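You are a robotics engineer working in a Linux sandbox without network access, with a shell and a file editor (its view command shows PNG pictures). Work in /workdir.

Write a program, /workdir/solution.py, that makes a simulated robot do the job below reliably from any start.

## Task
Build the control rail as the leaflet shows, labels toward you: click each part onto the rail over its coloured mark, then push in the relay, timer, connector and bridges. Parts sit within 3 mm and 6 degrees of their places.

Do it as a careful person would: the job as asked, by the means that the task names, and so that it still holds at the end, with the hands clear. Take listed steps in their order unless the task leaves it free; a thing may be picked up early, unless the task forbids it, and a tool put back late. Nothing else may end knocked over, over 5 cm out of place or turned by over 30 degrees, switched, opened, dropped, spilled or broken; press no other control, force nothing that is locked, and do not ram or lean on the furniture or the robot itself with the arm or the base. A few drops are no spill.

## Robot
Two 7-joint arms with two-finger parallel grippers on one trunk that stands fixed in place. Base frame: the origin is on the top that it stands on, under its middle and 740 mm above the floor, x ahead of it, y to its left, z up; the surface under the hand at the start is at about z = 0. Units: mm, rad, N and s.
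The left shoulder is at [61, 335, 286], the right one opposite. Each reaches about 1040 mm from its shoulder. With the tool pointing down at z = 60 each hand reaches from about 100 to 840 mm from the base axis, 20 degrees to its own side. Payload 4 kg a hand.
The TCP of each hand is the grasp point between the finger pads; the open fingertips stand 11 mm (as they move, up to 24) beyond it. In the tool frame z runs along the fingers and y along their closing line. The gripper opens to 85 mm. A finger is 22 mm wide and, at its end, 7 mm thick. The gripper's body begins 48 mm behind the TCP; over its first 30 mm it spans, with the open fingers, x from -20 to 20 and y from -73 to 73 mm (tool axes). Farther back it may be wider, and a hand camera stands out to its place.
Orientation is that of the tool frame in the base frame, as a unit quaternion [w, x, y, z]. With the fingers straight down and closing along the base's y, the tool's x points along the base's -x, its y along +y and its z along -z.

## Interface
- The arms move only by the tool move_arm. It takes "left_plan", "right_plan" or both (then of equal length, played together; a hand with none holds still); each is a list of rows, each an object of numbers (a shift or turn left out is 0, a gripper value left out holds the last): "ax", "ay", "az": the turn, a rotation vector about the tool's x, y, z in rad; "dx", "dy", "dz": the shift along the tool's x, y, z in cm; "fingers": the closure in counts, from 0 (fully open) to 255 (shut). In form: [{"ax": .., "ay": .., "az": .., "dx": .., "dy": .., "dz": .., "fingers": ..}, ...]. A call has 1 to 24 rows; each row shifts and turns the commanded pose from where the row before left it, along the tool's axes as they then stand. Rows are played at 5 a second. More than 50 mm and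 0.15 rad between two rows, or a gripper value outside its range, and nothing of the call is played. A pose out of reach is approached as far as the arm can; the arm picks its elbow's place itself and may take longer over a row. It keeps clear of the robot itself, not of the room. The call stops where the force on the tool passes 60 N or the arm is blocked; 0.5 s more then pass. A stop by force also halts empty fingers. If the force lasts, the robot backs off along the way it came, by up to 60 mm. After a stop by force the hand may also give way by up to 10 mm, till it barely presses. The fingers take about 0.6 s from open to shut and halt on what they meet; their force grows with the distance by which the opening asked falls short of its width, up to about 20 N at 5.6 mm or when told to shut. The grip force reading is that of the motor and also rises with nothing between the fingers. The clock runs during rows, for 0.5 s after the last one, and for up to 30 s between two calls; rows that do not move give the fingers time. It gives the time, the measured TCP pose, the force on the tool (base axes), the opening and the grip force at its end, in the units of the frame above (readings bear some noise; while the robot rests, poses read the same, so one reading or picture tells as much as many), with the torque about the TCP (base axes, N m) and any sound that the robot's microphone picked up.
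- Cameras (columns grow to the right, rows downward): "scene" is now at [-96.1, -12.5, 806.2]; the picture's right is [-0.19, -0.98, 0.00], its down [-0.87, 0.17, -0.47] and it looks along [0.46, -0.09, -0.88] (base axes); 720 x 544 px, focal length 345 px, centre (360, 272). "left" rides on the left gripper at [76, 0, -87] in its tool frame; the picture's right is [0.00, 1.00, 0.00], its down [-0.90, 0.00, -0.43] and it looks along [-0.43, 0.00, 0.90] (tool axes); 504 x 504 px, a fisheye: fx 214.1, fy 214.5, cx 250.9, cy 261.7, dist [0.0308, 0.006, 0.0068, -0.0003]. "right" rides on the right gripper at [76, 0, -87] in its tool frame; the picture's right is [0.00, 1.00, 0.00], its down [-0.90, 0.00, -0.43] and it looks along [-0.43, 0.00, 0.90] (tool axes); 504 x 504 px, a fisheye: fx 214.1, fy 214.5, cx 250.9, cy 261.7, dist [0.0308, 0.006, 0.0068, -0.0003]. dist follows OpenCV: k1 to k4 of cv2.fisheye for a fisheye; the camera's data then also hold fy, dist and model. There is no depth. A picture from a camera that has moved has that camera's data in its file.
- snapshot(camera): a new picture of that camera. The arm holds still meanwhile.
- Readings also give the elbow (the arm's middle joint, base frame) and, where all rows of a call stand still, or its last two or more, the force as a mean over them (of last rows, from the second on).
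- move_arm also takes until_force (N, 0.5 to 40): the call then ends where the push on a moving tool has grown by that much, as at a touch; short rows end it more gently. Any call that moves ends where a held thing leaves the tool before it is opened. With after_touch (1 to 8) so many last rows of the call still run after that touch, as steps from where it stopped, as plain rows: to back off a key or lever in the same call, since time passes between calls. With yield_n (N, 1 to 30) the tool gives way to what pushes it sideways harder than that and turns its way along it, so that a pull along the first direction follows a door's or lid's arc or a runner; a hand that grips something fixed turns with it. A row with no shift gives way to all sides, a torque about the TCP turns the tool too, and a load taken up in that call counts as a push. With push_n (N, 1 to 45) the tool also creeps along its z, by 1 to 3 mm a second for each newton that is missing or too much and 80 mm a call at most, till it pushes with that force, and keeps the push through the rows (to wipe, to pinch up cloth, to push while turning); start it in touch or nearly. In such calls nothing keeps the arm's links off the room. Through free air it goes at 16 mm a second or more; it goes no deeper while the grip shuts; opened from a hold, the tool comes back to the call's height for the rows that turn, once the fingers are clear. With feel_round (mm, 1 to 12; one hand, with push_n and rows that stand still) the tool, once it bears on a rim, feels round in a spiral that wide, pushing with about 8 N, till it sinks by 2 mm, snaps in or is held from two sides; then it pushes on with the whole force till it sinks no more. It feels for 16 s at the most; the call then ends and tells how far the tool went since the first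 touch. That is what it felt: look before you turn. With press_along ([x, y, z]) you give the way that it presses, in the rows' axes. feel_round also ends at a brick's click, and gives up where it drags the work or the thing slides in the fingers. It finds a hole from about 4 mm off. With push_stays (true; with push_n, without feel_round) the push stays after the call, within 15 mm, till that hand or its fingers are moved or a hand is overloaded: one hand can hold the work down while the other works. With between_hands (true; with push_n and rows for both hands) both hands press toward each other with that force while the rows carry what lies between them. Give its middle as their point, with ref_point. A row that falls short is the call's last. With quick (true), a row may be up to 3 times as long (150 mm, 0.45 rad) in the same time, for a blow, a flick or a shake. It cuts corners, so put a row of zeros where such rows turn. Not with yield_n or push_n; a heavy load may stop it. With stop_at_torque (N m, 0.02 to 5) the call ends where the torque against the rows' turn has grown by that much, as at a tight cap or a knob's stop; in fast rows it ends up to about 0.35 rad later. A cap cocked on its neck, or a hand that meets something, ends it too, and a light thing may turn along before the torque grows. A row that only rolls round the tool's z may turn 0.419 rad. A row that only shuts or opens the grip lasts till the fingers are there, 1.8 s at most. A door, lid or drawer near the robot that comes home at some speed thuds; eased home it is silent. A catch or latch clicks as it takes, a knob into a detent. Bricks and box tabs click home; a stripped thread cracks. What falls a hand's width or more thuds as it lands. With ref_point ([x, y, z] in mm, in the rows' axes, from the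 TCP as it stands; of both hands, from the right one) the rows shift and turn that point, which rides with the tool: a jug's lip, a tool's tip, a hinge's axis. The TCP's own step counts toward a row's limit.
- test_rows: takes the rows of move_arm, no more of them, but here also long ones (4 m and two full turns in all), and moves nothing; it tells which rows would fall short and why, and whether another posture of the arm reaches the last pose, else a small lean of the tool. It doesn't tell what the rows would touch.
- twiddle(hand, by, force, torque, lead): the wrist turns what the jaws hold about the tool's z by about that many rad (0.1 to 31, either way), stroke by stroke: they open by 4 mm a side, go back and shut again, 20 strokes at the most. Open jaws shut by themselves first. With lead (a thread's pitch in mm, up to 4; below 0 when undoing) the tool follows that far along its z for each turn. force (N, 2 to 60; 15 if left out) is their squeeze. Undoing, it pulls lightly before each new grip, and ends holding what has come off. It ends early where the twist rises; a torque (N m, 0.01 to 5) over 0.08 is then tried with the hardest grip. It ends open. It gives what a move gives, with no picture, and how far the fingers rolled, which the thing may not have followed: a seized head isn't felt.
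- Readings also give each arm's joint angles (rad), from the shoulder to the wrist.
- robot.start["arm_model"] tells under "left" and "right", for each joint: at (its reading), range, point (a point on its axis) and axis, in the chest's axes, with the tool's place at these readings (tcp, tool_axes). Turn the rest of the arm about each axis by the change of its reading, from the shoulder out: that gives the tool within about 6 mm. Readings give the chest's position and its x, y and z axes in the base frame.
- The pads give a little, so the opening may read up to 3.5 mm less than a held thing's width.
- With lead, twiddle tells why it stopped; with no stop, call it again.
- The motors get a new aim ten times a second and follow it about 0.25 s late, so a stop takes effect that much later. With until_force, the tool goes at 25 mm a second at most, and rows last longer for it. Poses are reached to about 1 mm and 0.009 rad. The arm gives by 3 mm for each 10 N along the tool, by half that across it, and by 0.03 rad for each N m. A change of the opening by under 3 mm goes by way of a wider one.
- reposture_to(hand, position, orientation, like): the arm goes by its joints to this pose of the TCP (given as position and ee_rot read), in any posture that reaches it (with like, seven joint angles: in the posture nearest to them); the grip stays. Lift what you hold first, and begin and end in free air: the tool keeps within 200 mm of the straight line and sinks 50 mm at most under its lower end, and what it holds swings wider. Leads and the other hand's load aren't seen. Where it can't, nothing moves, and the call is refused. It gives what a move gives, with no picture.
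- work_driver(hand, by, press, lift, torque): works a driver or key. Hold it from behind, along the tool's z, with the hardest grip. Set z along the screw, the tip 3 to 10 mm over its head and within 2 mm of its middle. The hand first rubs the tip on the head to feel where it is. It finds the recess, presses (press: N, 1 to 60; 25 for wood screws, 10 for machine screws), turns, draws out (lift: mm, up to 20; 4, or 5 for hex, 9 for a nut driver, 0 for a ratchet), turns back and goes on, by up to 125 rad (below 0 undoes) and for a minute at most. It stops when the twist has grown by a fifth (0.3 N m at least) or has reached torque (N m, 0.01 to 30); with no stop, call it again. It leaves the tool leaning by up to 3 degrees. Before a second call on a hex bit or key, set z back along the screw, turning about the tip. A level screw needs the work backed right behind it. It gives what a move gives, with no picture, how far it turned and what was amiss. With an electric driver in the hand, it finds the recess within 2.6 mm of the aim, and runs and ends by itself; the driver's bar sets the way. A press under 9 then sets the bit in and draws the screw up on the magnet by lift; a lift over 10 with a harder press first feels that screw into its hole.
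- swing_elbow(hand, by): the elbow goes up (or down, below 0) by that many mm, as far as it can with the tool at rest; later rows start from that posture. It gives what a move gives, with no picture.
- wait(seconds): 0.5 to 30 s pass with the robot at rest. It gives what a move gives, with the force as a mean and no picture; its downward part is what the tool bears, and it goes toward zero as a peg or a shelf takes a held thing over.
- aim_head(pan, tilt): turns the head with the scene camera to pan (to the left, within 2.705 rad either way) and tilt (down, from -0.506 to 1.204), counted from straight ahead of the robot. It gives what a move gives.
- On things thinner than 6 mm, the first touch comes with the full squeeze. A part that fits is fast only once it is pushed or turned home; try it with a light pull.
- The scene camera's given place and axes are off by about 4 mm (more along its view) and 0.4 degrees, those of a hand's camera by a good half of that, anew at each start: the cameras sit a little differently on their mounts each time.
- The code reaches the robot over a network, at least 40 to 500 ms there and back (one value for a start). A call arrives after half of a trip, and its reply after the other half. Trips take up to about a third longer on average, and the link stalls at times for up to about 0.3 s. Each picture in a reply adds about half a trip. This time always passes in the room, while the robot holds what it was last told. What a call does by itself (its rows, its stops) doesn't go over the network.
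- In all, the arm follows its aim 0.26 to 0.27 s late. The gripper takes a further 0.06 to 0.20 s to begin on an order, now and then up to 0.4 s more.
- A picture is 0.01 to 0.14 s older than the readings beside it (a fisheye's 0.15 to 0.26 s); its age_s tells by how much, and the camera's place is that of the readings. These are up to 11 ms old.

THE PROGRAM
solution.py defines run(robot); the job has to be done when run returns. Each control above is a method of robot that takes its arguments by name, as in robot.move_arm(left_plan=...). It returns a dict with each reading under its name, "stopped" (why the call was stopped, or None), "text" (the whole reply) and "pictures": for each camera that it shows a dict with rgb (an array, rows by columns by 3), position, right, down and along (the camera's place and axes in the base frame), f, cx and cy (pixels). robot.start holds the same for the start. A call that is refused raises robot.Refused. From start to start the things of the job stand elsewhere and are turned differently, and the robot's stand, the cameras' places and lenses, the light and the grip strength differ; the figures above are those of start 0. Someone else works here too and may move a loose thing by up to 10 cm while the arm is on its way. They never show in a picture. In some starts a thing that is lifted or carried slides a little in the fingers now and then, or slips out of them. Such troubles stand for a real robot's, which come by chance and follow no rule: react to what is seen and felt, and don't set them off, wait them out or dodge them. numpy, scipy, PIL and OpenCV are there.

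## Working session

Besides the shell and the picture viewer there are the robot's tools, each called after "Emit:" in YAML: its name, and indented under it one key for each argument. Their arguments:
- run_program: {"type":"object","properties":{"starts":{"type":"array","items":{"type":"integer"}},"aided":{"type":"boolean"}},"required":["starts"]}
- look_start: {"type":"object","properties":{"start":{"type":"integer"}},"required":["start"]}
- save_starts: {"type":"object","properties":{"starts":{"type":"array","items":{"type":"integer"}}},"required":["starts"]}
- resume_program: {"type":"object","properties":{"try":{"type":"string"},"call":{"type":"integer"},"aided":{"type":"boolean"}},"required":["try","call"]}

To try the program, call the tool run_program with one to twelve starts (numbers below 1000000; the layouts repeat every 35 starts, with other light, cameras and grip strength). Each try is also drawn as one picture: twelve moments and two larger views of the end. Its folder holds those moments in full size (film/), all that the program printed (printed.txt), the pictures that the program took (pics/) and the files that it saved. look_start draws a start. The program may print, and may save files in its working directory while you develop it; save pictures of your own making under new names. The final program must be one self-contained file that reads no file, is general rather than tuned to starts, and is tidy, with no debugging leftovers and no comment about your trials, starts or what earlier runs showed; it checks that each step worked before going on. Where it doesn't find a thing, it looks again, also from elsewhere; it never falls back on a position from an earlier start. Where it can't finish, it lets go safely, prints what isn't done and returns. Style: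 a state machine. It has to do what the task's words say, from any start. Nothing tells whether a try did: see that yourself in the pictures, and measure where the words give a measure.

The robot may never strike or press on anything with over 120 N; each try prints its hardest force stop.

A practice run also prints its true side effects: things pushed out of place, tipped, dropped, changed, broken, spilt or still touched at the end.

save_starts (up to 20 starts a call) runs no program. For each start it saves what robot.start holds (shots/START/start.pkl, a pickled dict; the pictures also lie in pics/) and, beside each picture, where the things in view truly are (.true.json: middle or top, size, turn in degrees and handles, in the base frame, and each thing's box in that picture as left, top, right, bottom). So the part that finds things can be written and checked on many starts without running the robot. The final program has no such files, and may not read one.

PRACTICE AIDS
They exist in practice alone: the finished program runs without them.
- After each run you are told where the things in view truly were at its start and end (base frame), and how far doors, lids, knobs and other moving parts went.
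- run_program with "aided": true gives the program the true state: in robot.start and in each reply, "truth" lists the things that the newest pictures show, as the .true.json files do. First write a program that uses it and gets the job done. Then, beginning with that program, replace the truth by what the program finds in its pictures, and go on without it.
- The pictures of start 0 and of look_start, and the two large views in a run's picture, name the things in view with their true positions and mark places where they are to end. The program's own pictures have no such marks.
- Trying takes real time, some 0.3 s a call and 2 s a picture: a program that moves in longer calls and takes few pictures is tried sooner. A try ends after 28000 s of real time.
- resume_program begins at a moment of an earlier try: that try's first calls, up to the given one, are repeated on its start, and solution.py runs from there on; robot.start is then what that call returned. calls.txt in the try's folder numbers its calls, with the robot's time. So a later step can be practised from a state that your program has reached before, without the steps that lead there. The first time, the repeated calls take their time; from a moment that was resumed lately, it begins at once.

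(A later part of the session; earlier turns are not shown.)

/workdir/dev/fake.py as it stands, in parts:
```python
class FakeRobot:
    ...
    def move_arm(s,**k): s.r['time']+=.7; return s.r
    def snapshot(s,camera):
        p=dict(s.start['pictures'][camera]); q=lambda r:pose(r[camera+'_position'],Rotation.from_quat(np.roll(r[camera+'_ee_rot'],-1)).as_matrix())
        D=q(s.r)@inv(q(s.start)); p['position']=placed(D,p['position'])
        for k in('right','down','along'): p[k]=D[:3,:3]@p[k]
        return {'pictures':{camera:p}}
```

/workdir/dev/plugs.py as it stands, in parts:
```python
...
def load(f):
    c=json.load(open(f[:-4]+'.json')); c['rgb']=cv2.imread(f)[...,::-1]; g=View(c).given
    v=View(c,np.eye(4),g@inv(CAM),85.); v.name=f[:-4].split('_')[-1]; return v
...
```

Emit:
run_program:
  starts: [1056,3500,3501,3502,3503,3504,3505,3506,3507,3508,3509,3510]

```text
start 1056: the program ran to its end; ended at 1585 s after 1100 calls; force stops 0; side effects: none; picture: runs/035_start1056/film.png
truly, at the start (base frame, mm): red bridge middle [446.0, -31.0, 5.0], turned -166.0 degrees; red bridge middle [515.0, 216.0, 5.0], turned 62.0 degrees; blue bridge middle [105.0, 86.0, 5.0], turned 169.0 degrees; power supply middle [539.0, -523.0, 28.0], turned -175.0 degrees; circuit breaker middle [391.0, -607.0, 32.0], turned 74.0 degrees; black relay socket middle [159.0, -410.0, 14.0], turned 5.0 degrees; teal timer socket middle [428.0, -236.0, 14.0], turned -15.0 degrees; grey rail terminal middle [139.0, -136.0, 23.0], turned 87.0 degrees; grey rail terminal middle [249.0, 274.0, 23.0], turned -68.0 degrees; grey rail terminal middle [174.0, 32.0, 23.0], turned -165.0 degrees; grey rail terminal middle [398.0, 258.0, 23.0], turned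 -38.0 degrees; blue rail terminal middle [429.0, -126.0, 23.0], turned -111.0 degrees; blue rail terminal middle [217.0, 191.0, 23.0], turned 29.0 degrees; green rail terminal middle [556.0, 133.0, 23.0], turned -40.0 degrees; green rail terminal middle [200.0, -141.0, 23.0], turned 153.0 degrees; end stop middle [412.0, -78.0, 19.0], turned 96.0 degrees
truly, at the end (base frame, mm): red bridge middle [310.0, -184.0, 62.0], turned -90.0 degrees; red bridge middle [309.0, -209.0, 62.0], turned 90.0 degrees; blue bridge middle [309.0, -234.0, 62.0], turned 90.0 degrees; power supply middle [310.0, -88.0, 42.0], turned -90.0 degrees; circuit breaker middle [310.0, -118.0, 45.0], turned -90.0 degrees; black relay socket middle [310.0, -138.0, 28.0], turned 90.0 degrees; teal timer socket middle [310.0, -161.0, 28.0], turned 90.0 degrees; grey rail terminal middle [310.0, -190.0, 37.0], turned -90.0 degrees; grey rail terminal middle [310.0, -215.0, 37.0], turned -90.0 degrees; grey rail terminal middle [310.0, -203.0, 37.0], turned -90.0 degrees; grey rail terminal middle [310.0, -178.0, 37.0], turned -90.0 degrees; blue rail terminal middle [310.0, -227.0, 37.0], turned -90.0 degrees; blue rail terminal middle [310.0, -240.0, 37.0], turned -90.0 degrees; green rail terminal middle [310.0, -265.0, 37.0], turned -91.0 degrees; green rail terminal middle [310.0, -252.0, 37.0], turned -90.0 degrees; end stop middle [310.0, -276.0, 33.0], turned 90.0 degrees
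Setback: the right arm was stopped: stopped (right hand): the held thing left the tool; the commanded pose is now the measured one.
Setback: the black socket has slid in the hand.
Setback: the black socket has slid in the hand.
Setback: the grey terminal has slid in the hand.
Setback: the grey terminal has slid in the hand.
Setback: the right arm was stopped: stopped (right hand): the held thing left the tool; the commanded pose is now the measured one.
Setback: the left arm was stopped: stopped (left hand): the held thing left the tool; the commanded pose is now the measured one.
The control rail is built.

start 3500: the program ran to its end; ended at 1647 s after 1073 calls; force stops 0; side effects: none; picture: runs/035_start3500/film.png
truly, at the start (base frame, mm): red bridge middle [204.0, 44.0, 5.0], turned 40.0 degrees; red bridge middle [221.0, -127.0, 5.0], turned -22.0 degrees; blue bridge middle [297.0, 101.0, 5.0], turned -19.0 degrees; power supply middle [559.0, -338.0, 28.0], turned 161.0 degrees; circuit breaker middle [210.0, -528.0, 32.0], turned -61.0 degrees; black relay socket middle [525.0, -505.0, 14.0], turned 105.0 degrees; teal timer socket middle [435.0, -514.0, 14.0], turned 66.0 degrees; grey rail terminal middle [410.0, 74.0, 23.0], turned -44.0 degrees; grey rail terminal middle [418.0, 0.0, 23.0], turned 57.0 degrees; grey rail terminal middle [58.0, 147.0, 23.0], turned 50.0 degrees; grey rail terminal middle [517.0, 315.0, 23.0], turned -43.0 degrees; blue rail terminal middle [459.0, -74.0, 23.0], turned -11.0 degrees; blue rail terminal middle [431.0, 367.0, 23.0], turned 151.0 degrees; green rail terminal middle [328.0, 405.0, 23.0], turned 170.0 degrees; green rail terminal middle [166.0, 227.0, 23.0], turned -102.0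 degrees; end stop middle [549.0, 191.0, 19.0], turned 48.0 degrees
truly, at the end (base frame, mm): red bridge middle [310.0, -85.0, 62.0], turned 90.0 degrees; red bridge middle [311.0, -108.0, 62.0], turned 90.0 degrees; blue bridge middle [310.0, -134.0, 62.0], turned 90.0 degrees; power supply middle [310.0, 12.0, 42.0], turned -90.0 degrees; circuit breaker middle [310.0, -18.0, 45.0], turned -90.0 degrees; black relay socket middle [310.0, -38.0, 28.0], turned 90.0 degrees; teal timer socket middle [310.0, -60.0, 28.0], turned 90.0 degrees; grey rail terminal middle [310.0, -78.0, 37.0], turned -90.0 degrees; grey rail terminal middle [310.0, -103.0, 37.0], turned 90.0 degrees; grey rail terminal middle [310.0, -115.0, 37.0], turned 90.0 degrees; grey rail terminal middle [310.0, -90.0, 37.0], turned -90.0 degrees; blue rail terminal middle [310.0, -140.0, 37.0], turned 90.0 degrees; blue rail terminal middle [310.0, -127.0, 37.0], turned 90.0 degrees; green rail terminal middle [310.0, -152.0, 37.0], turned 90.0 degrees; green rail terminal middle [310.0, -165.0, 37.0], turned -89.0 degrees; end stop middle [310.0, -176.0, 33.0], turned 90.0 degrees
Setback: the right hand did not get to [310.   5. 101.]: stopped in row 1 (right hand): the held thing left the tool; the commanded pose is now the measured one.
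Setback: the power supply has slipped from the grip.
Setback: the red bridge has slid in the hand.
The control rail is built.

start 3501: the program ran to its end; ended at 1838 s after 986 calls; force stops 0; side effects: none; picture: runs/035_start3501/film.png
truly, at the start (base frame, mm): red bridge middle [528.0, 210.0, 5.0], turned 169.0 degrees; red bridge middle [166.0, -113.0, 5.0], turned 56.0 degrees; blue bridge middle [641.0, 181.0, 5.0], turned 85.0 degrees; power supply middle [423.0, -115.0, 28.0], turned 157.0 degrees; circuit breaker middle [161.0, -243.0, 32.0], turned 4.0 degrees; black relay socket middle [205.0, -380.0, 14.0], turned -20.0 degrees; teal timer socket middle [362.0, -545.0, 14.0], turned 14.0 degrees; grey rail terminal middle [111.0, 77.0, 23.0], turned 45.0 degrees; grey rail terminal middle [199.0, 65.0, 23.0], turned 103.0 degrees; grey rail terminal middle [475.0, 189.0, 23.0], turned -139.0 degrees; grey rail terminal middle [404.0, 17.0, 23.0], turned 160.0 degrees; blue rail terminal middle [471.0, 366.0, 23.0], turned 147.0 degrees; blue rail terminal middle [409.0, 353.0, 23.0], turned 58.0 degrees; green rail terminal middle [180.0, 140.0, 23.0], turned 12.0 degrees; green rail terminal middle [89.0, 142.0, 23.0], turned 170.0 degrees; end stop middle [152.0, 280.0, 19.0], turned 31.0 degrees
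truly, at the end (base frame, mm): red bridge middle [310.0, -84.0, 62.0], turned 90.0 degrees; red bridge middle [310.0, -109.0, 62.0], turned 90.0 degrees; blue bridge middle [310.0, -134.0, 62.0], turned 90.0 degrees; power supply middle [310.0, 12.0, 42.0], turned -90.0 degrees; circuit breaker middle [310.0, -18.0, 45.0], turned -90.0 degrees; black relay socket middle [310.0, -39.0, 28.0], turned 90.0 degrees; teal timer socket middle [310.0, -61.0, 28.0], turned 90.0 degrees; grey rail terminal middle [310.0, -115.0, 37.0], turned 90.0 degrees; grey rail terminal middle [310.0, -78.0, 37.0], turned 90.0 degrees; grey rail terminal middle [310.0, -90.0, 37.0], turned -90.0 degrees; grey rail terminal middle [310.0, -103.0, 37.0], turned 89.0 degrees; blue rail terminal middle [310.0, -128.0, 37.0], turned 90.0 degrees; blue rail terminal middle [310.0, -140.0, 37.0], turned -90.0 degrees; green rail terminal middle [310.0, -152.0, 37.0], turned -90.0 degrees; green rail terminal middle [310.0, -165.0, 37.0], turned 90.0 degrees; end stop middle [310.0, -176.0, 33.0], turned -90.0 degrees
Setback: the power supply is not where it was.
The control rail is built.

start 3502: the program ran to its end; ended at 1562 s after 1007 calls; force stops 0; side effects: none; picture: runs/035_start3502/film.png
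truly, at the start (base frame, mm): red bridge middle [293.0, 308.0, 16.0], turned -180.0 degrees; red bridge middle [120.0, -64.0, 5.0], turned 151.0 degrees; blue bridge middle [328.0, 65.0, 5.0], turned 25.0 degrees; power supply middle [345.0, -72.0, 28.0], turned 136.0 degrees; circuit breaker middle [232.0, -461.0, 32.0], turned -75.0 degrees; black relay socket middle [26.0, -105.0, 14.0], turned -64.0 degrees; teal timer socket middle [435.0, -239.0, 14.0], turned 84.0 degrees; grey rail terminal middle [407.0, 324.0, 23.0], turned 107.0 degrees; grey rail terminal middle [38.0, 212.0, 23.0], turned 56.0 degrees; grey rail terminal middle [63.0, 436.0, 23.0], turned -5.0 degrees; grey rail terminal middle [405.0, 422.0, 23.0], turned -179.0 degrees; blue rail terminal middle [97.0, 133.0, 23.0], turned 106.0 degrees; blue rail terminal middle [338.0, 132.0, 23.0], turned 129.0 degrees; green rail terminal middle [148.0, 479.0, 23.0], turned -84.0 degrees; green rail terminal middle [-62.0, 152.0, 23.0], turned 165.0 degrees; end stop middle [254.0, 484.0, 19.0], turned -17.0 degrees
truly, at the end (base frame, mm): red bridge middle [210.0, 15.0, 62.0], turned 90.0 degrees; red bridge middle [210.0, -9.0, 62.0], turned 90.0 degrees; blue bridge middle [210.0, -34.0, 62.0], turned 90.0 degrees; power supply middle [210.0, 112.0, 42.0], turned -90.0 degrees; circuit breaker middle [210.0, 82.0, 45.0], turned -91.0 degrees; black relay socket middle [210.0, 61.0, 28.0], turned 90.0 degrees; teal timer socket middle [210.0, 39.0, 28.0], turned 90.0 degrees; grey rail terminal middle [210.0, 22.0, 37.0], turned 90.0 degrees; grey rail terminal middle [210.0, -3.0, 37.0], turned 90.0 degrees; grey rail terminal middle [210.0, -15.0, 37.0], turned -90.0 degrees; grey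 rail terminal middle [210.0, 10.0, 37.0], turned -90.0 degrees; blue rail terminal middle [210.0, -40.0, 37.0], turned 90.0 degrees; blue rail terminal middle [210.0, -28.0, 37.0], turned 89.0 degrees; green rail terminal middle [210.0, -65.0, 37.0], turned -90.0 degrees; green rail terminal middle [210.0, -52.0, 37.0], turned 90.0 degrees; end stop middle [210.0, -76.0, 33.0], turned -90.0 degrees
Setback: the fingers closed to 0 mm on the red bridge.
The control rail is built.

start 3503: the program ran to its end; ended at 1468 s after 951 calls; force stops 0; side effects: none; picture: runs/035_start3503/film.png
truly, at the start (base frame, mm): red bridge middle [242.0, 394.0, 5.0], turned -15.0 degrees; red bridge middle [87.0, 254.0, 5.0], turned -1.0 degrees; blue bridge middle [268.0, 103.0, 5.0], turned 173.0 degrees; power supply middle [569.0, -335.0, 28.0], turned -16.0 degrees; circuit breaker middle [428.0, -183.0, 32.0], turned 128.0 degrees; black relay socket middle [432.0, -98.0, 14.0], turned -113.0 degrees; teal timer socket middle [410.0, -543.0, 14.0], turned -98.0 degrees; grey rail terminal middle [465.0, 343.0, 23.0], turned 102.0 degrees; grey rail terminal middle [382.0, 425.0, 23.0], turned -84.0 degrees; grey rail terminal middle [408.0, 182.0, 27.0], turned -90.0 degrees; grey rail terminal middle [568.0, 212.0, 23.0], turned 9.0 degrees; blue rail terminal middle [484.0, 240.0, 23.0], turned 86.0 degrees; blue rail terminal middle [439.0, 52.0, 23.0], turned -137.0 degrees; green rail terminal middle [88.0, 35.0, 23.0], turned -147.0 degrees; green rail terminal middle [188.0, 49.0, 23.0], turned -166.0 degrees; end stop middle [185.0, 124.0, 19.0], turned -35.0 degrees
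truly, at the end (base frame, mm): red bridge middle [309.0, -85.0, 62.0], turned 90.0 degrees; red bridge middle [309.0, -109.0, 62.0], turned 90.0 degrees; blue bridge middle [309.0, -134.0, 62.0], turned 90.0 degrees; power supply middle [310.0, 12.0, 42.0], turned -90.0 degrees; circuit breaker middle [310.0, -18.0, 45.0], turned -90.0 degrees; black relay socket middle [310.0, -38.0, 28.0], turned -91.0 degrees; teal timer socket middle [310.0, -60.0, 28.0], turned -90.0 degrees; grey rail terminal middle [310.0, -90.0, 37.0], turned -90.0 degrees; grey rail terminal middle [310.0, -103.0, 37.0], turned -90.0 degrees; grey rail terminal middle [310.0, -78.0, 37.0], turned -91.0 degrees; grey rail terminal middle [310.0, -115.0, 37.0], turned 90.0 degrees; blue rail terminal middle [310.0, -128.0, 37.0], turned 90.0 degrees; blue rail terminal middle [310.0, -140.0, 37.0], turned -90.0 degrees; green rail terminal middle [310.0, -165.0, 37.0], turned 89.0 degrees; green rail terminal middle [310.0, -152.0, 37.0], turned -91.0 degrees; end stop middle [310.0, -176.0, 33.0], turned -90.0 degrees
Setback: the grey terminal has slid in the hand.
The control rail is built.

start 3504: the program ran to its end; ended at 1531 s after 931 calls; force stops 0; side effects: none; picture: runs/035_start3504/film.png
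truly, at the start (base frame, mm): red bridge middle [462.0, 282.0, 5.0], turned -65.0 degrees; red bridge middle [566.0, 491.0, 5.0], turned 89.0 degrees; power supply middle [235.0, -316.0, 28.0], turned -32.0 degrees; circuit breaker middle [445.0, -340.0, 32.0], turned 62.0 degrees; black relay socket middle [190.0, -203.0, 14.0], turned -177.0 degrees; teal timer socket middle [190.0, 43.0, 14.0], turned -166.0 degrees; grey rail terminal middle [182.0, 370.0, 23.0], turned -84.0 degrees; grey rail terminal middle [47.0, 245.0, 23.0], turned 91.0 degrees; grey rail terminal middle [606.0, 374.0, 23.0], turned -159.0 degrees; grey rail terminal middle [176.0, 268.0, 23.0], turned -69.0 degrees; blue rail terminal middle [521.0, 359.0, 23.0], turned -31.0 degrees; blue rail terminal middle [429.0, 597.0, 23.0], turned -114.0 degrees; green rail terminal middle [187.0, 166.0, 23.0], turned 172.0 degrees; green rail terminal middle [455.0, 220.0, 23.0], turned 109.0 degrees; end stop middle [206.0, 568.0, 19.0], turned 150.0 degrees; orange relay middle [191.0, -43.0, 18.0], turned -3.0 degrees
truly, at the end (base frame, mm): red bridge middle [310.0, 91.0, 62.0], turned 90.0 degrees; red bridge middle [309.0, 116.0, 62.0], turned 90.0 degrees; blue bridge middle [310.0, 67.0, 62.0], turned -90.0 degrees; power supply middle [310.0, 212.0, 42.0], turned -91.0 degrees; circuit breaker middle [310.0, 182.0, 45.0], turned -90.0 degrees; black relay socket middle [310.0, 161.0, 28.0], turned 90.0 degrees; teal timer socket middle [310.0, 139.0, 28.0], turned -90.0 degrees; grey rail terminal middle [310.0, 85.0, 37.0], turned 90.0 degrees; grey rail terminal middle [310.0, 110.0, 37.0], turned -90.0 degrees; grey rail terminal middle [310.0, 97.0, 37.0], turned -90.0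 degrees; grey rail terminal middle [310.0, 122.0, 37.0], turned -90.0 degrees; blue rail terminal middle [310.0, 72.0, 37.0], turned -90.0 degrees; blue rail terminal middle [310.0, 60.0, 37.0], turned -90.0 degrees; green rail terminal middle [310.0, 35.0, 37.0], turned 90.0 degrees; green rail terminal middle [310.0, 48.0, 37.0], turned 90.0 degrees; end stop middle [310.0, 24.0, 33.0], turned 90.0 degrees
The control rail is built.

start 3505: the program ran to its end; ended at 1740 s after 926 calls; force stops 0; side effects: none; picture: runs/035_start3505/film.png
truly, at the start (base frame, mm): red bridge middle [317.0, 238.0, 5.0], turned -176.0 degrees; red bridge middle [409.0, 83.0, 16.0], turned 0.0 degrees; blue bridge middle [278.0, 265.0, 5.0], turned 144.0 degrees; power supply middle [526.0, -570.0, 28.0], turned -143.0 degrees; circuit breaker middle [369.0, -626.0, 32.0], turned 10.0 degrees; black relay socket middle [149.0, -291.0, 14.0], turned 51.0 degrees; teal timer socket middle [291.0, -606.0, 14.0], turned 86.0 degrees; grey rail terminal middle [137.0, 227.0, 23.0], turned -100.0 degrees; grey rail terminal middle [141.0, -104.0, 23.0], turned 79.0 degrees; grey rail terminal middle [403.0, 296.0, 23.0], turned 10.0 degrees; grey rail terminal middle [128.0, 10.0, 23.0], turned 67.0 degrees; blue rail terminal middle [99.0, 142.0, 23.0], turned 67.0 degrees; blue rail terminal middle [542.0, 126.0, 23.0], turned 152.0 degrees; green rail terminal middle [456.0, -24.0, 23.0], turned -36.0 degrees; green rail terminal middle [160.0, 78.0, 23.0], turned 32.0 degrees; end stop middle [408.0, 46.0, 23.0], turned -90.0 degrees
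truly, at the end (base frame, mm): red bridge middle [309.0, -184.0, 62.0], turned 90.0 degrees; red bridge middle [309.0, -209.0, 62.0], turned 90.0 degrees; blue bridge middle [309.0, -234.0, 62.0], turned 90.0 degrees; power supply middle [310.0, -88.0, 42.0], turned -90.0 degrees; circuit breaker middle [310.0, -118.0, 45.0], turned -90.0 degrees; black relay socket middle [310.0, -138.0, 28.0], turned 90.0 degrees; teal timer socket middle [310.0, -160.0, 28.0], turned 90.0 degrees; grey rail terminal middle [310.0, -203.0, 37.0], turned -90.0 degrees; grey rail terminal middle [310.0, -178.0, 37.0], turned 89.0 degrees; grey rail terminal middle [310.0, -190.0, 37.0], turned -90.0 degrees; grey rail terminal middle [310.0, -215.0, 37.0], turned -90.0 degrees; blue rail terminal middle [310.0, -240.0, 37.0], turned 90.0 degrees; blue rail terminal middle [310.0, -228.0, 37.0], turned -90.0 degrees; green rail terminal middle [310.0, -252.0, 37.0], turned 89.0 degrees; green rail terminal middle [310.0, -265.0, 37.0], turned 90.0 degrees; end stop middle [310.0, -276.0, 33.0], turned -91.0 degrees
The control rail is built.

start 3506: the program ran to its end; ended at 1543 s after 931 calls; force stops 0; side effects: none; picture: runs/035_start3506/film.png
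truly, at the start (base frame, mm): red bridge middle [446.0, -31.0, 5.0], turned -166.0 degrees; red bridge middle [515.0, 216.0, 5.0], turned 62.0 degrees; blue bridge middle [105.0, 86.0, 5.0], turned 169.0 degrees; power supply middle [539.0, -523.0, 28.0], turned -175.0 degrees; circuit breaker middle [391.0, -607.0, 32.0], turned 74.0 degrees; black relay socket middle [159.0, -410.0, 14.0], turned 5.0 degrees; teal timer socket middle [428.0, -236.0, 14.0], turned -15.0 degrees; grey rail terminal middle [139.0, -136.0, 23.0], turned 87.0 degrees; grey rail terminal middle [249.0, 274.0, 23.0], turned -68.0 degrees; grey rail terminal middle [174.0, 32.0, 23.0], turned -165.0 degrees; grey rail terminal middle [398.0, 258.0, 23.0], turned -38.0 degrees; blue rail terminal middle [429.0, -126.0, 23.0], turned -111.0 degrees; blue rail terminal middle [217.0, 191.0, 23.0], turned 29.0 degrees; green rail terminal middle [556.0, 133.0, 23.0], turned -40.0 degrees; green rail terminal middle [200.0, -141.0, 23.0], turned 153.0 degrees; end stop middle [412.0, -78.0, 19.0], turned 96.0 degrees
truly, at the end (base frame, mm): red bridge middle [309.0, -184.0, 62.0], turned 90.0 degrees; red bridge middle [310.0, -209.0, 62.0], turned 90.0 degrees; blue bridge middle [309.0, -233.0, 62.0], turned 90.0 degrees; power supply middle [310.0, -88.0, 42.0], turned -90.0 degrees; circuit breaker middle [310.0, -118.0, 45.0], turned -90.0 degrees; black relay socket middle [310.0, -138.0, 28.0], turned -90.0 degrees; teal timer socket middle [310.0, -160.0, 28.0], turned 90.0 degrees; grey rail terminal middle [310.0, -190.0, 37.0], turned -89.0 degrees; grey rail terminal middle [310.0, -215.0, 37.0], turned -90.0 degrees; grey rail terminal middle [310.0, -203.0, 37.0],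 turned -90.0 degrees; grey rail terminal middle [310.0, -178.0, 37.0], turned -90.0 degrees; blue rail terminal middle [310.0, -227.0, 37.0], turned -90.0 degrees; blue rail terminal middle [310.0, -240.0, 37.0], turned -90.0 degrees; green rail terminal middle [310.0, -265.0, 37.0], turned -90.0 degrees; green rail terminal middle [310.0, -252.0, 37.0], turned -90.0 degrees; end stop middle [310.0, -276.0, 33.0], turned 89.0 degrees
Setback: the right hand did not get to [ 310. -158.   88.]: stopped in row 1 (right hand): the force on the tool changed by as much as was asked; the commanded pose now lies on the row's line, as far along as the tool got.
The control rail is built.

start 3507: the program ran to its end; ended at 1618 s after 950 calls; force stops 0; side effects: none; picture: runs/035_start3507/film.png
truly, at the start (base frame, mm): red bridge middle [508.0, 206.0, 5.0], turned -131.0 degrees; red bridge middle [183.0, 152.0, 5.0], turned -70.0 degrees; blue bridge middle [294.0, 256.0, 5.0], turned 6.0 degrees; power supply middle [153.0, -394.0, 28.0], turned -97.0 degrees; circuit breaker middle [321.0, -614.0, 32.0], turned 171.0 degrees; black relay socket middle [203.0, -296.0, 14.0], turned -9.0 degrees; teal timer socket middle [426.0, -177.0, 14.0], turned 49.0 degrees; grey rail terminal middle [571.0, 122.0, 23.0], turned 1.0 degrees; grey rail terminal middle [167.0, -82.0, 23.0], turned -167.0 degrees; grey rail terminal middle [126.0, -40.0, 23.0], turned 163.0 degrees; grey rail terminal middle [222.0, 126.0, 23.0], turned -170.0 degrees; blue rail terminal middle [80.0, 57.0, 23.0], turned -124.0 degrees; blue rail terminal middle [168.0, 256.0, 23.0], turned 147.0 degrees; green rail terminal middle [516.0, 59.0, 23.0], turned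 -89.0 degrees; green rail terminal middle [495.0, 96.0, 23.0], turned 96.0 degrees; end stop middle [277.0, 299.0, 19.0], turned -129.0 degrees
truly, at the end (base frame, mm): red bridge middle [310.0, -185.0, 62.0], turned 90.0 degrees; red bridge middle [310.0, -209.0, 62.0], turned -90.0 degrees; blue bridge middle [310.0, -234.0, 62.0], turned -90.0 degrees; power supply middle [310.0, -88.0, 42.0], turned -90.0 degrees; circuit breaker middle [310.0, -118.0, 45.0], turned -91.0 degrees; black relay socket middle [310.0, -138.0, 28.0], turned -90.0 degrees; teal timer socket middle [310.0, -161.0, 28.0], turned 90.0 degrees; grey rail terminal middle [310.0, -178.0, 37.0], turned -90.0 degrees; grey rail terminal middle [310.0, -190.0, 37.0], turned -90.0 degrees; grey rail terminal middle [310.0, -203.0, 37.0], turned 90.0 degrees; grey rail terminal middle [310.0, -215.0, 37.0], turned 89.0 degrees; blue rail terminal middle [310.0, -228.0, 37.0], turned -90.0 degrees; blue rail terminal middle [310.0, -240.0, 37.0], turned 90.0 degrees; green rail terminal middle [310.0, -265.0, 37.0], turned -90.0 degrees; green rail terminal middle [310.0, -252.0, 37.0], turned 90.0 degrees; end stop middle [310.0, -276.0, 33.0], turned 90.0 degrees
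Setback: the blue terminal has slid in the hand.
Setback: the timer has slid in the hand.
The control rail is built.

start 3508: the program ran to its end; ended at 1290 s after 873 calls; force stops 0; side effects: none; picture: runs/035_start3508/film.png
truly, at the start (base frame, mm): red bridge middle [177.0, 49.0, 5.0], turned -85.0 degrees; red bridge middle [477.0, 70.0, 5.0], turned 169.0 degrees; blue bridge middle [339.0, 281.0, 5.0], turned 106.0 degrees; power supply middle [415.0, -305.0, 28.0], turned -175.0 degrees; circuit breaker middle [369.0, -607.0, 32.0], turned 166.0 degrees; black relay socket middle [454.0, -594.0, 14.0], turned -81.0 degrees; teal timer socket middle [390.0, -488.0, 18.0], turned -91.0 degrees; grey rail terminal middle [206.0, 294.0, 23.0], turned 160.0 degrees; grey rail terminal middle [119.0, 75.0, 23.0], turned 76.0 degrees; grey rail terminal middle [442.0, 291.0, 23.0], turned -87.0 degrees; grey rail terminal middle [544.0, 126.0, 23.0], turned 105.0 degrees; blue rail terminal middle [412.0, -135.0, 23.0], turned 161.0 degrees; blue rail terminal middle [114.0, 207.0, 23.0], turned 103.0 degrees; green rail terminal middle [127.0, -75.0, 23.0], turned 2.0 degrees; green rail terminal middle [453.0, -32.0, 23.0], turned -69.0 degrees; end stop middle [257.0, 272.0, 19.0], turned -50.0 degrees
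truly, at the end (base frame, mm): red bridge middle [310.0, -185.0, 62.0], turned 90.0 degrees; red bridge middle [310.0, -210.0, 62.0], turned -90.0 degrees; blue bridge middle [310.0, -234.0, 62.0], turned 90.0 degrees; power supply middle [310.0, -88.0, 42.0], turned -91.0 degrees; circuit breaker middle [310.0, -118.0, 45.0], turned -90.0 degrees; black relay socket middle [310.0, -138.0, 28.0], turned -90.0 degrees; teal timer socket middle [310.0, -160.0, 28.0], turned -90.0 degrees; grey rail terminal middle [310.0, -215.0, 37.0], turned 90.0 degrees; grey rail terminal middle [310.0, -203.0, 37.0], turned 89.0 degrees; grey rail terminal middle [310.0, -178.0, 37.0], turned -90.0 degrees; grey rail terminal middle [310.0, -190.0, 37.0], turned 90.0 degrees; blue rail terminal middle [310.0, -228.0, 37.0], turned 90.0 degrees; blue rail terminal middle [310.0, -240.0, 37.0], turned 90.0 degrees; green rail terminal middle [310.0, -265.0, 37.0], turned 90.0 degrees; green rail terminal middle [310.0, -252.0, 37.0], turned -90.0 degrees; end stop middle [310.0, -276.0, 33.0], turned -90.0 degrees
Setback: the green terminal has slid in the hand.
The control rail is built.

start 3509: the program ran to its end; ended at 1554 s after 905 calls; force stops 0; side effects: none; picture: runs/035_start3509/film.png
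truly, at the start (base frame, mm): red bridge middle [512.0, 370.0, 5.0], turned 76.0 degrees; red bridge middle [410.0, -23.0, 5.0], turned -99.0 degrees; blue bridge middle [116.0, 38.0, 5.0], turned 35.0 degrees; power supply middle [533.0, -382.0, 28.0], turned 112.0 degrees; circuit breaker middle [167.0, -219.0, 32.0], turned 160.0 degrees; black relay socket middle [346.0, -556.0, 14.0], turned 141.0 degrees; teal timer socket middle [424.0, -186.0, 14.0], turned -127.0 degrees; grey rail terminal middle [516.0, 217.0, 23.0], turned -171.0 degrees; grey rail terminal middle [528.0, 311.0, 23.0], turned -25.0 degrees; grey rail terminal middle [435.0, -86.0, 23.0], turned -70.0 degrees; grey rail terminal middle [114.0, 111.0, 23.0], turned 160.0 degrees; blue rail terminal middle [423.0, 38.0, 23.0], turned -133.0 degrees; blue rail terminal middle [205.0, 367.0, 23.0], turned 120.0 degrees; green rail terminal middle [228.0, 112.0, 23.0], turned -97.0 degrees; green rail terminal middle [284.0, 372.0, 23.0], turned -147.0 degrees; end stop middle [87.0, 196.0, 19.0], turned -24.0 degrees
truly, at the end (base frame, mm): red bridge middle [310.0, -109.0, 62.0], turned 90.0 degrees; red bridge middle [310.0, -85.0, 62.0], turned 90.0 degrees; blue bridge middle [310.0, -134.0, 62.0], turned -90.0 degrees; power supply middle [310.0, 12.0, 42.0], turned -90.0 degrees; circuit breaker middle [310.0, -18.0, 45.0], turned -90.0 degrees; black relay socket middle [310.0, -38.0, 28.0], turned -90.0 degrees; teal timer socket middle [310.0, -60.0, 28.0], turned -90.0 degrees; grey rail terminal middle [310.0, -115.0, 37.0], turned -90.0 degrees; grey rail terminal middle [310.0, -103.0, 37.0], turned -90.0 degrees; grey rail terminal middle [310.0, -78.0, 37.0], turned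 -90.0 degrees; grey rail terminal middle [310.0, -90.0, 37.0], turned 90.0 degrees; blue rail terminal middle [310.0, -128.0, 37.0], turned -90.0 degrees; blue rail terminal middle [310.0, -140.0, 37.0], turned -90.0 degrees; green rail terminal middle [310.0, -152.0, 37.0], turned -90.0 degrees; green rail terminal middle [310.0, -165.0, 37.0], turned -90.0 degrees; end stop middle [310.0, -176.0, 33.0], turned -91.0 degrees
The control rail is built.

start 3510: the program ran to its end; ended at 1793 s after 1056 calls; force stops 0; side effects: none; picture: runs/035_start3510/film.png
truly, at the start (base frame, mm): red bridge middle [193.0, 169.0, 5.0], turned -39.0 degrees; red bridge middle [311.0, 253.0, 16.0], turned -180.0 degrees; blue bridge middle [99.0, 222.0, 5.0], turned -110.0 degrees; power supply middle [402.0, -281.0, 32.0], turned -92.0 degrees; circuit breaker middle [150.0, -260.0, 32.0], turned 157.0 degrees; black relay socket middle [491.0, -369.0, 11.0], turned -177.0 degrees; teal timer socket middle [345.0, -555.0, 14.0], turned 6.0 degrees; grey rail terminal middle [439.0, -38.0, 23.0], turned -175.0 degrees; grey rail terminal middle [368.0, 376.0, 23.0], turned -118.0 degrees; grey rail terminal middle [79.0, 123.0, 23.0], turned 4.0 degrees; grey rail terminal middle [141.0, 43.0, 23.0], turned -118.0 degrees; blue rail terminal middle [209.0, 357.0, 23.0], turned -67.0 degrees; blue rail terminal middle [583.0, 225.0, 23.0], turned 31.0 degrees; green rail terminal middle [225.0, -30.0, 23.0], turned -3.0 degrees; green rail terminal middle [280.0, 356.0, 23.0], turned -59.0 degrees; end stop middle [501.0, 270.0, 19.0], turned -36.0 degrees
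truly, at the end (base frame, mm): red bridge middle [310.0, -83.0, 62.0], turned 90.0 degrees; red bridge middle [310.0, -109.0, 62.0], turned 90.0 degrees; blue bridge middle [310.0, -133.0, 62.0], turned 90.0 degrees; power supply middle [310.0, 12.0, 42.0], turned -90.0 degrees; circuit breaker middle [310.0, -18.0, 45.0], turned -90.0 degrees; black relay socket middle [310.0, -38.0, 28.0], turned 90.0 degrees; teal timer socket middle [310.0, -60.0, 28.0], turned 91.0 degrees; grey rail terminal middle [310.0, -78.0, 37.0], turned 90.0 degrees; grey rail terminal middle [310.0, -115.0, 37.0], turned -90.0 degrees; grey rail terminal middle [310.0, -103.0, 37.0], turned -90.0 degrees; grey rail terminal middle [310.0, -90.0, 37.0], turned -90.0 degrees; blue rail terminal middle [310.0, -140.0, 37.0], turned -90.0 degrees; blue rail terminal middle [310.0, -127.0, 37.0], turned -90.0 degrees; green rail terminal middle [310.0, -152.0, 37.0], turned 90.0 degrees; green rail terminal middle [310.0, -165.0, 37.0], turned -91.0 degrees; end stop middle [310.0, -176.0, 33.0], turned -90.0 degrees
Setback: the grey terminal has slid in the hand.
Setback: the left arm was stopped: stopped (left hand): the held thing left the tool; the commanded pose is now the measured one.
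Setback: the right hand was stopped on its way up: stopped in row 5 (right hand): the held thing left the tool; the commanded pose is now the measured one.
Setback: the right arm was stopped: stopped (right hand): the held thing left the tool; the commanded pose is now the measured one.
The control rail is built.
```

```bash
cd /workdir; cat dev/endsheet.py dev/plugs.py; python dev/endsheet.py 035; timeout 500 python dev/plugs.py 035_
```

```text
"""endsheet.py RUNPREFIX : last hand picture of each try, cropped round the rail"""
import sys,glob,json,os,cv2,numpy as np
ims=[]
for r in sorted(glob.glob('/workdir/runs/%s_*'%sys.argv[1])):
    f=max((p for p in glob.glob(r+'/pics/*.png') if 'scene' not in p),key=lambda p:int(os.path.basename(p).split('_')[0]))
    c=json.load(open(f[:-4]+'.json')); im=cv2.imread(f)
    E=np.array(c['position']); A=np.array([c['right'],c['down'],c['along']])
    # tool z is about straight down: the tcp lies 76 mm ahead of the camera
    fwd=A[2].copy(); fwd[2]=0; fwd/=np.linalg.norm(fwd); tcp=E+76*fwd
    P=np.array([tcp[0],tcp[1]+70,45.])
    z=P-E; D=np.linalg.norm(z); z/=D; x=np.array([0,-1.,0]); x-=z*(x@z); x/=np.linalg.norm(x); y=np.cross(z,x)
    W,H=520,250; k=280/W
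    u,v=np.meshgrid((np.arange(W)-W/2)*k,(np.arange(H)-H/2)*k)
    R=(P+u[...,None]*x+v[...,None]*y-E)@A.T
    rr=np.hypot(R[...,0],R[...,1]); a=np.arctan2(rr,R[...,2]); d=c['dist']; a2=a*a
    s=a*(1+a2*(d[0]+a2*(d[1]+a2*(d[2]+a2*d[3]))))/rr
    o=cv2.remap(im,(R[...,0]*s*c['f']+c['cx']).astype('f4'),(R[...,1]*s*c['fy']+c['cy']).astype('f4'),cv2.INTER_CUBIC)
    o=(255*np.clip(o/255*1.4,0,1)**.8).astype('u1'); cv2.putText(o,os.path.basename(r),(3,14),0,.5,(0,255,255),1,cv2.LINE_AA); ims.append(o)
while len(ims)%3: ims.append(ims[0]*0)
cv2.imwrite('/workdir/v/end.png',np.vstack([np.hstack(ims[i:i+3]) for i in range(0,len(ims),3)]))
"""plugs.py RUNPREFIX... : relay, timer, connector against their places, from the last open-handed views over the rail"""
import sys; ARGS=sys.argv[1:]
exec(open('/workdir/dev/dv.py').read())
CAM=pose(CAMERA,Rotation.from_matrix(np.array([[0,1,0],[-.9,0,-.43],[-.43,0,.9]]).T).as_matrix())
def load(f):
    c=json.load(open(f[:-4]+'.json')); c['rgb']=cv2.imread(f)[...,::-1]; g=View(c).given
    v=View(c,np.eye(4),g@inv(CAM),85.); v.name=f[:-4].split('_')[-1]; return v
rail=[pose((m,0,SEAT)) for m in MARKS]
allp=list(zip(ON_RAIL,rail))+[(k,pose(np.mean([rail[i][:3,3] for i in h],0)+s)) for k,h,s in PLUGS]
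res=[]; KEEP={}
for r in sorted(sum([glob.glob('/workdir/runs/%s*'%a) for a in ARGS],[])):
    if not os.path.exists(r+'/calls.txt'): continue
    calls=[l.split()[3] for l in open(r+'/calls.txt')]+['reposture_to']
    snaps=[i for i,c in enumerate(calls) if c=='snapshot']
    pics=sorted((p for p in glob.glob(r+'/pics/*.png') if int(os.path.basename(p).split('_')[0])),key=lambda p:int(os.path.basename(p).split('_')[0]))
    M={}
    for n in('left','right'):
        C=[load(p) for p in pics if n in p][:3] if 0 else [load(p) for p in [p for p in pics if p.endswith(n+'.png')][:3]]
        M[n],B0,_=max((calibrate(C,b) for b in map(find_board,C) if b is not None),key=lambda x:x[2])
    V=[load(p) for i,p in list(zip(snaps,pics))[-60:] if set(calls[i-10:i])=={'move_arm'}]
    V=[v for v in V if v.tool[2,2]<-.98 and 100<v.tool[2,3]<145 and abs(local(B0,v.tool[:3,3])[1])<25][-6:]
    for v in V: v.pose=v.given@M[v.name]
    parts=[Part(k,B0@T) for k,T in allp]; B,_=fit(BOARD,B0,V,parts,reach=(5,2.5,2)); parts=[Part(k,B@T) for k,T in allp]
    out=[]; row=[]
    for n,p in enumerate(parts[13:17]):
        W=[v for v in V[n:] if colour_match(p.kind,p.pose,[v],[o for o in parts if o is not p])>.2]; T,s=fit(p.shape,p.pose,W,[o for o in parts if o is not p],ANY_WAY,(4,2.5,2),.1)
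        d=local(p.pose,placed(T,p.shape.middle))-p.shape.middle; a=angle_of(inv(p.pose)@T)
        out.append('%s %.1fmm dz%+.1f %4.1fdeg s%.2f n%d'%(p.kind.name[:5],length(d),d[2],a,s,len(W))); row.append((length(d),a))
    res.append(row); KEEP[r]=(V,parts); print(os.path.basename(r)[9:],len(V),' | '.join(out))
res=np.array(res); print('median',np.median(res,0).tolist()); print('worst',res.max(0).round(1).tolist())
1056 6 relay 2.0mm dz+0.5  3.4deg s0.61 n6 | timer 0.7mm dz+0.1  1.6deg s0.64 n5 | conne 1.5mm dz+0.8  4.4deg s0.55 n4 | red b 1.0mm dz-1.0  4.3deg s0.62 n3
3500 6 relay 0.3mm dz-0.2  0.8deg s0.69 n6 | timer 0.3mm dz-0.2  2.1deg s0.68 n5 | conne 1.2mm dz+1.2  0.9deg s0.56 n3 | red b 0.8mm dz-0.5  0.9deg s0.71 n3
3501 6 relay 2.0mm dz+1.6  3.0deg s0.64 n6 | timer 0.8mm dz+0.7  2.1deg s0.63 n5 | conne 0.7mm dz+0.6  1.9deg s0.57 n4 | red b 1.3mm dz+0.1  4.1deg s0.67 n3
3502 6 relay 0.2mm dz+0.1  1.4deg s0.71 n6 | timer 0.9mm dz+0.4  1.4deg s0.66 n5 | conne 1.2mm dz+1.2  1.7deg s0.56 n4 | red b 1.8mm dz+1.5  3.5deg s0.71 n3
3503 6 relay 2.9mm dz+2.4  1.1deg s0.60 n6 | timer 1.9mm dz+1.5  1.9deg s0.63 n5 | conne 1.0mm dz+0.9  2.0deg s0.53 n4 | red b 1.2mm dz+0.2  3.7deg s0.58 n3
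3504 6 relay 0.8mm dz+0.6  1.8deg s0.69 n6 | timer 0.9mm dz+0.8  3.9deg s0.67 n5 | conne 1.5mm dz-0.9  1.8deg s0.57 n4 | red b 0.7mm dz+0.0  2.2deg s0.69 n3
3505 6 relay 0.9mm dz-0.1  1.0deg s0.67 n6 | timer 1.3mm dz-0.2  2.8deg s0.68 n5 | conne 0.8mm dz+0.7  1.0deg s0.53 n3 | red b 1.2mm dz-1.0  4.4deg s0.68 n3
3506 6 relay 0.6mm dz+0.1  1.5deg s0.69 n6 | timer 1.1mm dz-0.0  2.9deg s0.62 n5 | conne 1.5mm dz+1.4  1.8deg s0.60 n4 | red b 0.8mm dz-0.6  1.3deg s0.67 n3
3507 6 relay 2.0mm dz+1.1  7.3deg s0.64 n5 | timer 0.9mm dz+0.9  3.2deg s0.66 n5 | conne 2.1mm dz+1.8  1.6deg s0.51 n3 | red b 2.0mm dz+1.0  1.9deg s0.56 n3
3508 6 relay 1.0mm dz+1.0  1.8deg s0.76 n6 | timer 2.3mm dz+2.0  3.8deg s0.75 n5 | conne 4.8mm dz+4.1  1.0deg s0.63 n4 | red b 2.8mm dz+2.4  2.8deg s0.70 n3
3509 6 relay 0.3mm dz+0.2  0.9deg s0.65 n6 | timer 0.3mm dz+0.2  1.6deg s0.64 n5 | conne 1.3mm dz+1.1  4.0deg s0.55 n4 | red b 0.8mm dz-0.4  1.6deg s0.58 n3
3510 6 relay 0.8mm dz+0.5  0.9deg s0.63 n6 | timer 1.3mm dz+0.7  1.9deg s0.61 n5 | conne 1.4mm dz+1.1  3.5deg s0.45 n4 | red b 2.0mm dz+1.2  5.1deg s0.55 n3
median [[0.8466168806470404, 1.4429323264807097], [0.919103881550309, 2.128717709781988], [1.3233744177882558, 1.7979755266420256], [1.1633578298290042, 3.179575936969763]]
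worst [[2.9, 7.3], [2.3, 3.9], [4.8, 4.4], [2.8, 5.1]]
```

View /workdir/v/end.png

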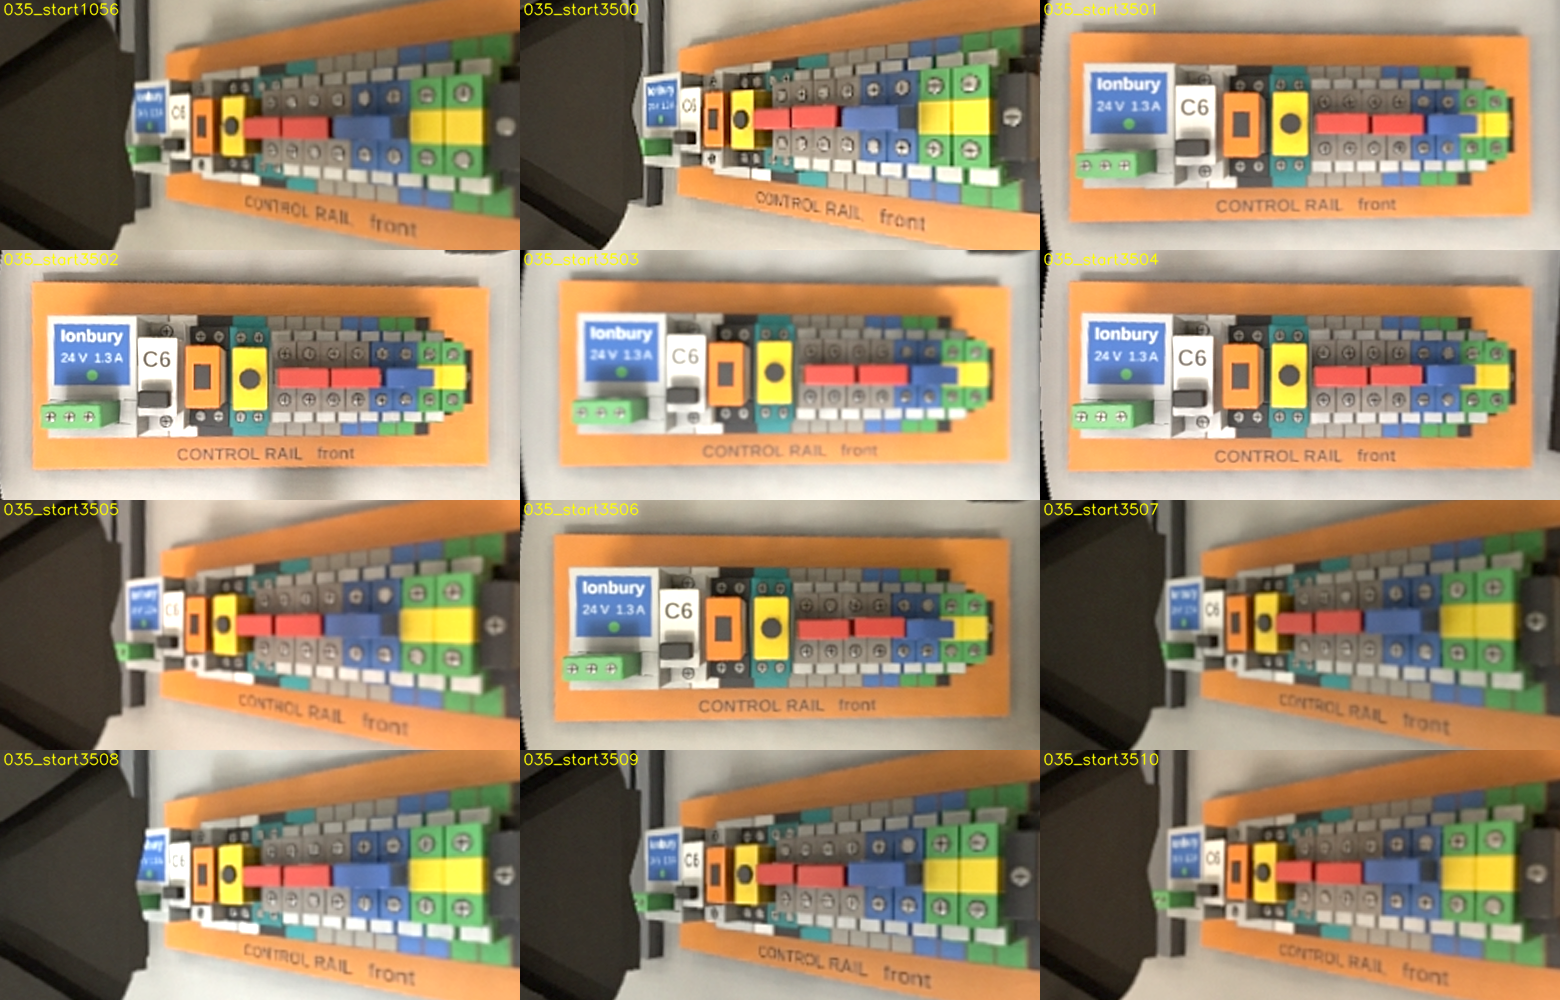

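```bash
cd /workdir; cat > solution.py <<'E'
def run(robot):
    seen = {}
    def note(reply):
        for t in reply.get('truth') or []:
            if any(k in t['name'] for k in ('orange', 'yellow', 'connector', 'socket', 'supply')):
                seen[t['name']] = (t.get('centre'), t.get('yaw'), t.get('tilt'))
    r = robot.start
    note(r)
    hand = min(('left', 'right'), key=lambda h: abs(r[h + '_position'][0] - 310) + abs(r[h + '_position'][1] + 230))
    import numpy as np
    from scipy.spatial.transform import Rotation
    R = Rotation.from_quat(np.roll(r[hand + '_ee_rot'], -1)).as_matrix()
    for k in range(7):
        note(robot.snapshot(camera=hand))
        d = R.T @ np.array([0, 5., 0])
        note(robot.move_arm(**{hand + '_plan': [dict(dx=d[0] / 2, dy=d[1] / 2, dz=d[2] / 2)] * 2}))
        if len(seen) == 6:
            break
    for k, v in seen.items():
        print(k, v)
E
python - <<'E'
import pickle,glob
f=sorted(glob.glob('/workdir/runs/022_*'))[0]
for p in sorted(glob.glob(f+'/v*.pkl'))[-8:]:
    t=pickle.load(open(p,'rb'))['truth']; print(len(t),[x['name'] for x in t if any(k in x['name'] for k in('orange','yellow','connector'))])
E
```

```text
16 []
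16 []
16 []
16 []
16 []
16 []
16 []
16 []
```

Emit:
resume_program:
  try: "035_start3508"
  call: 873
  aided: true

```text
start 3508: the program ran to its end; ended at 1298 s after 14 calls; force stops 0; side effects: none; picture: runs/036_start3508/film.png
truly, at the start (base frame, mm): red bridge middle [177.0, 49.0, 5.0], turned -85.0 degrees; red bridge middle [477.0, 70.0, 5.0], turned 169.0 degrees; blue bridge middle [339.0, 281.0, 5.0], turned 106.0 degrees; power supply middle [415.0, -305.0, 28.0], turned -175.0 degrees; circuit breaker middle [369.0, -607.0, 32.0], turned 166.0 degrees; black relay socket middle [454.0, -594.0, 14.0], turned -81.0 degrees; teal timer socket middle [390.0, -488.0, 18.0], turned -91.0 degrees; grey rail terminal middle [206.0, 294.0, 23.0], turned 160.0 degrees; grey rail terminal middle [119.0, 75.0, 23.0], turned 76.0 degrees; grey rail terminal middle [442.0, 291.0, 23.0], turned -87.0 degrees; grey rail terminal middle [544.0, 126.0, 23.0], turned 105.0 degrees; blue rail terminal middle [412.0, -135.0, 23.0], turned 161.0 degrees; blue rail terminal middle [114.0, 207.0, 23.0], turned 103.0 degrees; green rail terminal middle [127.0, -75.0, 23.0], turned 2.0 degrees; green rail terminal middle [453.0, -32.0, 23.0], turned -69.0 degrees; end stop middle [257.0, 272.0, 19.0], turned -50.0 degrees
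truly, at the end (base frame, mm): red bridge middle [310.0, -184.0, 62.0], turned 90.0 degrees; red bridge middle [310.0, -209.0, 62.0], turned -90.0 degrees; blue bridge middle [310.0, -234.0, 62.0], turned 90.0 degrees; power supply middle [310.0, -88.0, 42.0], turned -90.0 degrees; circuit breaker middle [310.0, -118.0, 45.0], turned -90.0 degrees; black relay socket middle [310.0, -138.0, 28.0], turned -90.0 degrees; teal timer socket middle [310.0, -161.0, 28.0], turned -90.0 degrees; grey rail terminal middle [310.0, -215.0, 37.0], turned 90.0 degrees; grey rail terminal middle [310.0, -203.0, 37.0], turned 90.0 degrees; grey rail terminal middle [310.0, -178.0, 37.0], turned -90.0 degrees; grey rail terminal middle [310.0, -190.0, 37.0], turned 90.0 degrees; blue rail terminal middle [310.0, -228.0, 37.0], turned 90.0 degrees; blue rail terminal middle [310.0, -240.0, 37.0], turned 90.0 degrees; green rail terminal middle [310.0, -265.0, 37.0], turned 90.0 degrees; green rail terminal middle [310.0, -252.0, 37.0], turned -90.0 degrees; end stop middle [310.0, -276.0, 33.0], turned -91.0 degrees
power supply ([310.0, -88.0, 42.0], -90.0, 0)
black relay socket ([310.0, -138.0, 28.0], -90.0, 0)
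teal timer socket ([310.0, -161.0, 28.0], -90.0, 0)
```

Emit:
resume_program:
  try: "035_start3507"
  call: 950
  aided: true

```text
start 3507: the program ran to its end; ended at 1622 s after 14 calls; force stops 0; side effects: none; picture: runs/037_start3507/film.png
truly, at the start (base frame, mm): red bridge middle [508.0, 206.0, 5.0], turned -131.0 degrees; red bridge middle [183.0, 152.0, 5.0], turned -70.0 degrees; blue bridge middle [294.0, 256.0, 5.0], turned 6.0 degrees; power supply middle [153.0, -394.0, 28.0], turned -97.0 degrees; circuit breaker middle [321.0, -614.0, 32.0], turned 171.0 degrees; black relay socket middle [203.0, -296.0, 14.0], turned -9.0 degrees; teal timer socket middle [426.0, -177.0, 14.0], turned 49.0 degrees; grey rail terminal middle [571.0, 122.0, 23.0], turned 1.0 degrees; grey rail terminal middle [167.0, -82.0, 23.0], turned -167.0 degrees; grey rail terminal middle [126.0, -40.0, 23.0], turned 163.0 degrees; grey rail terminal middle [222.0, 126.0, 23.0], turned -170.0 degrees; blue rail terminal middle [80.0, 57.0, 23.0], turned -124.0 degrees; blue rail terminal middle [168.0, 256.0, 23.0], turned 147.0 degrees; green rail terminal middle [516.0, 59.0, 23.0], turned -89.0 degrees; green rail terminal middle [495.0, 96.0, 23.0], turned 96.0 degrees; end stop middle [277.0, 299.0, 19.0], turned -129.0 degrees
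truly, at the end (base frame, mm): red bridge middle [310.0, -185.0, 62.0], turned 90.0 degrees; red bridge middle [310.0, -209.0, 62.0], turned -90.0 degrees; blue bridge middle [311.0, -234.0, 62.0], turned -90.0 degrees; power supply middle [310.0, -88.0, 42.0], turned -90.0 degrees; circuit breaker middle [310.0, -118.0, 45.0], turned -90.0 degrees; black relay socket middle [310.0, -138.0, 28.0], turned -90.0 degrees; teal timer socket middle [310.0, -160.0, 28.0], turned 90.0 degrees; grey rail terminal middle [310.0, -178.0, 37.0], turned -90.0 degrees; grey rail terminal middle [310.0, -190.0, 37.0], turned -90.0 degrees; grey rail terminal middle [310.0, -203.0, 37.0], turned 90.0 degrees; grey rail terminal middle [310.0, -215.0, 37.0], turned 90.0 degrees; blue rail terminal middle [310.0, -228.0, 37.0], turned -90.0 degrees; blue rail terminal middle [310.0, -240.0, 37.0], turned 90.0 degrees; green rail terminal middle [310.0, -265.0, 37.0], turned -90.0 degrees; green rail terminal middle [310.0, -252.0, 37.0], turned 90.0 degrees; end stop middle [310.0, -276.0, 33.0], turned 90.0 degrees
power supply ([310.0, -88.0, 42.0], -90.0, 0)
black relay socket ([310.0, -138.0, 28.0], -90.0, 0)
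teal timer socket ([310.0, -160.0, 28.0], 90.0, 0)
```

```bash
cd /workdir; cp final_v2.py solution.py; cmp solution.py runs/035_start3508/solution.py && echo restored
```

```text
restored
```

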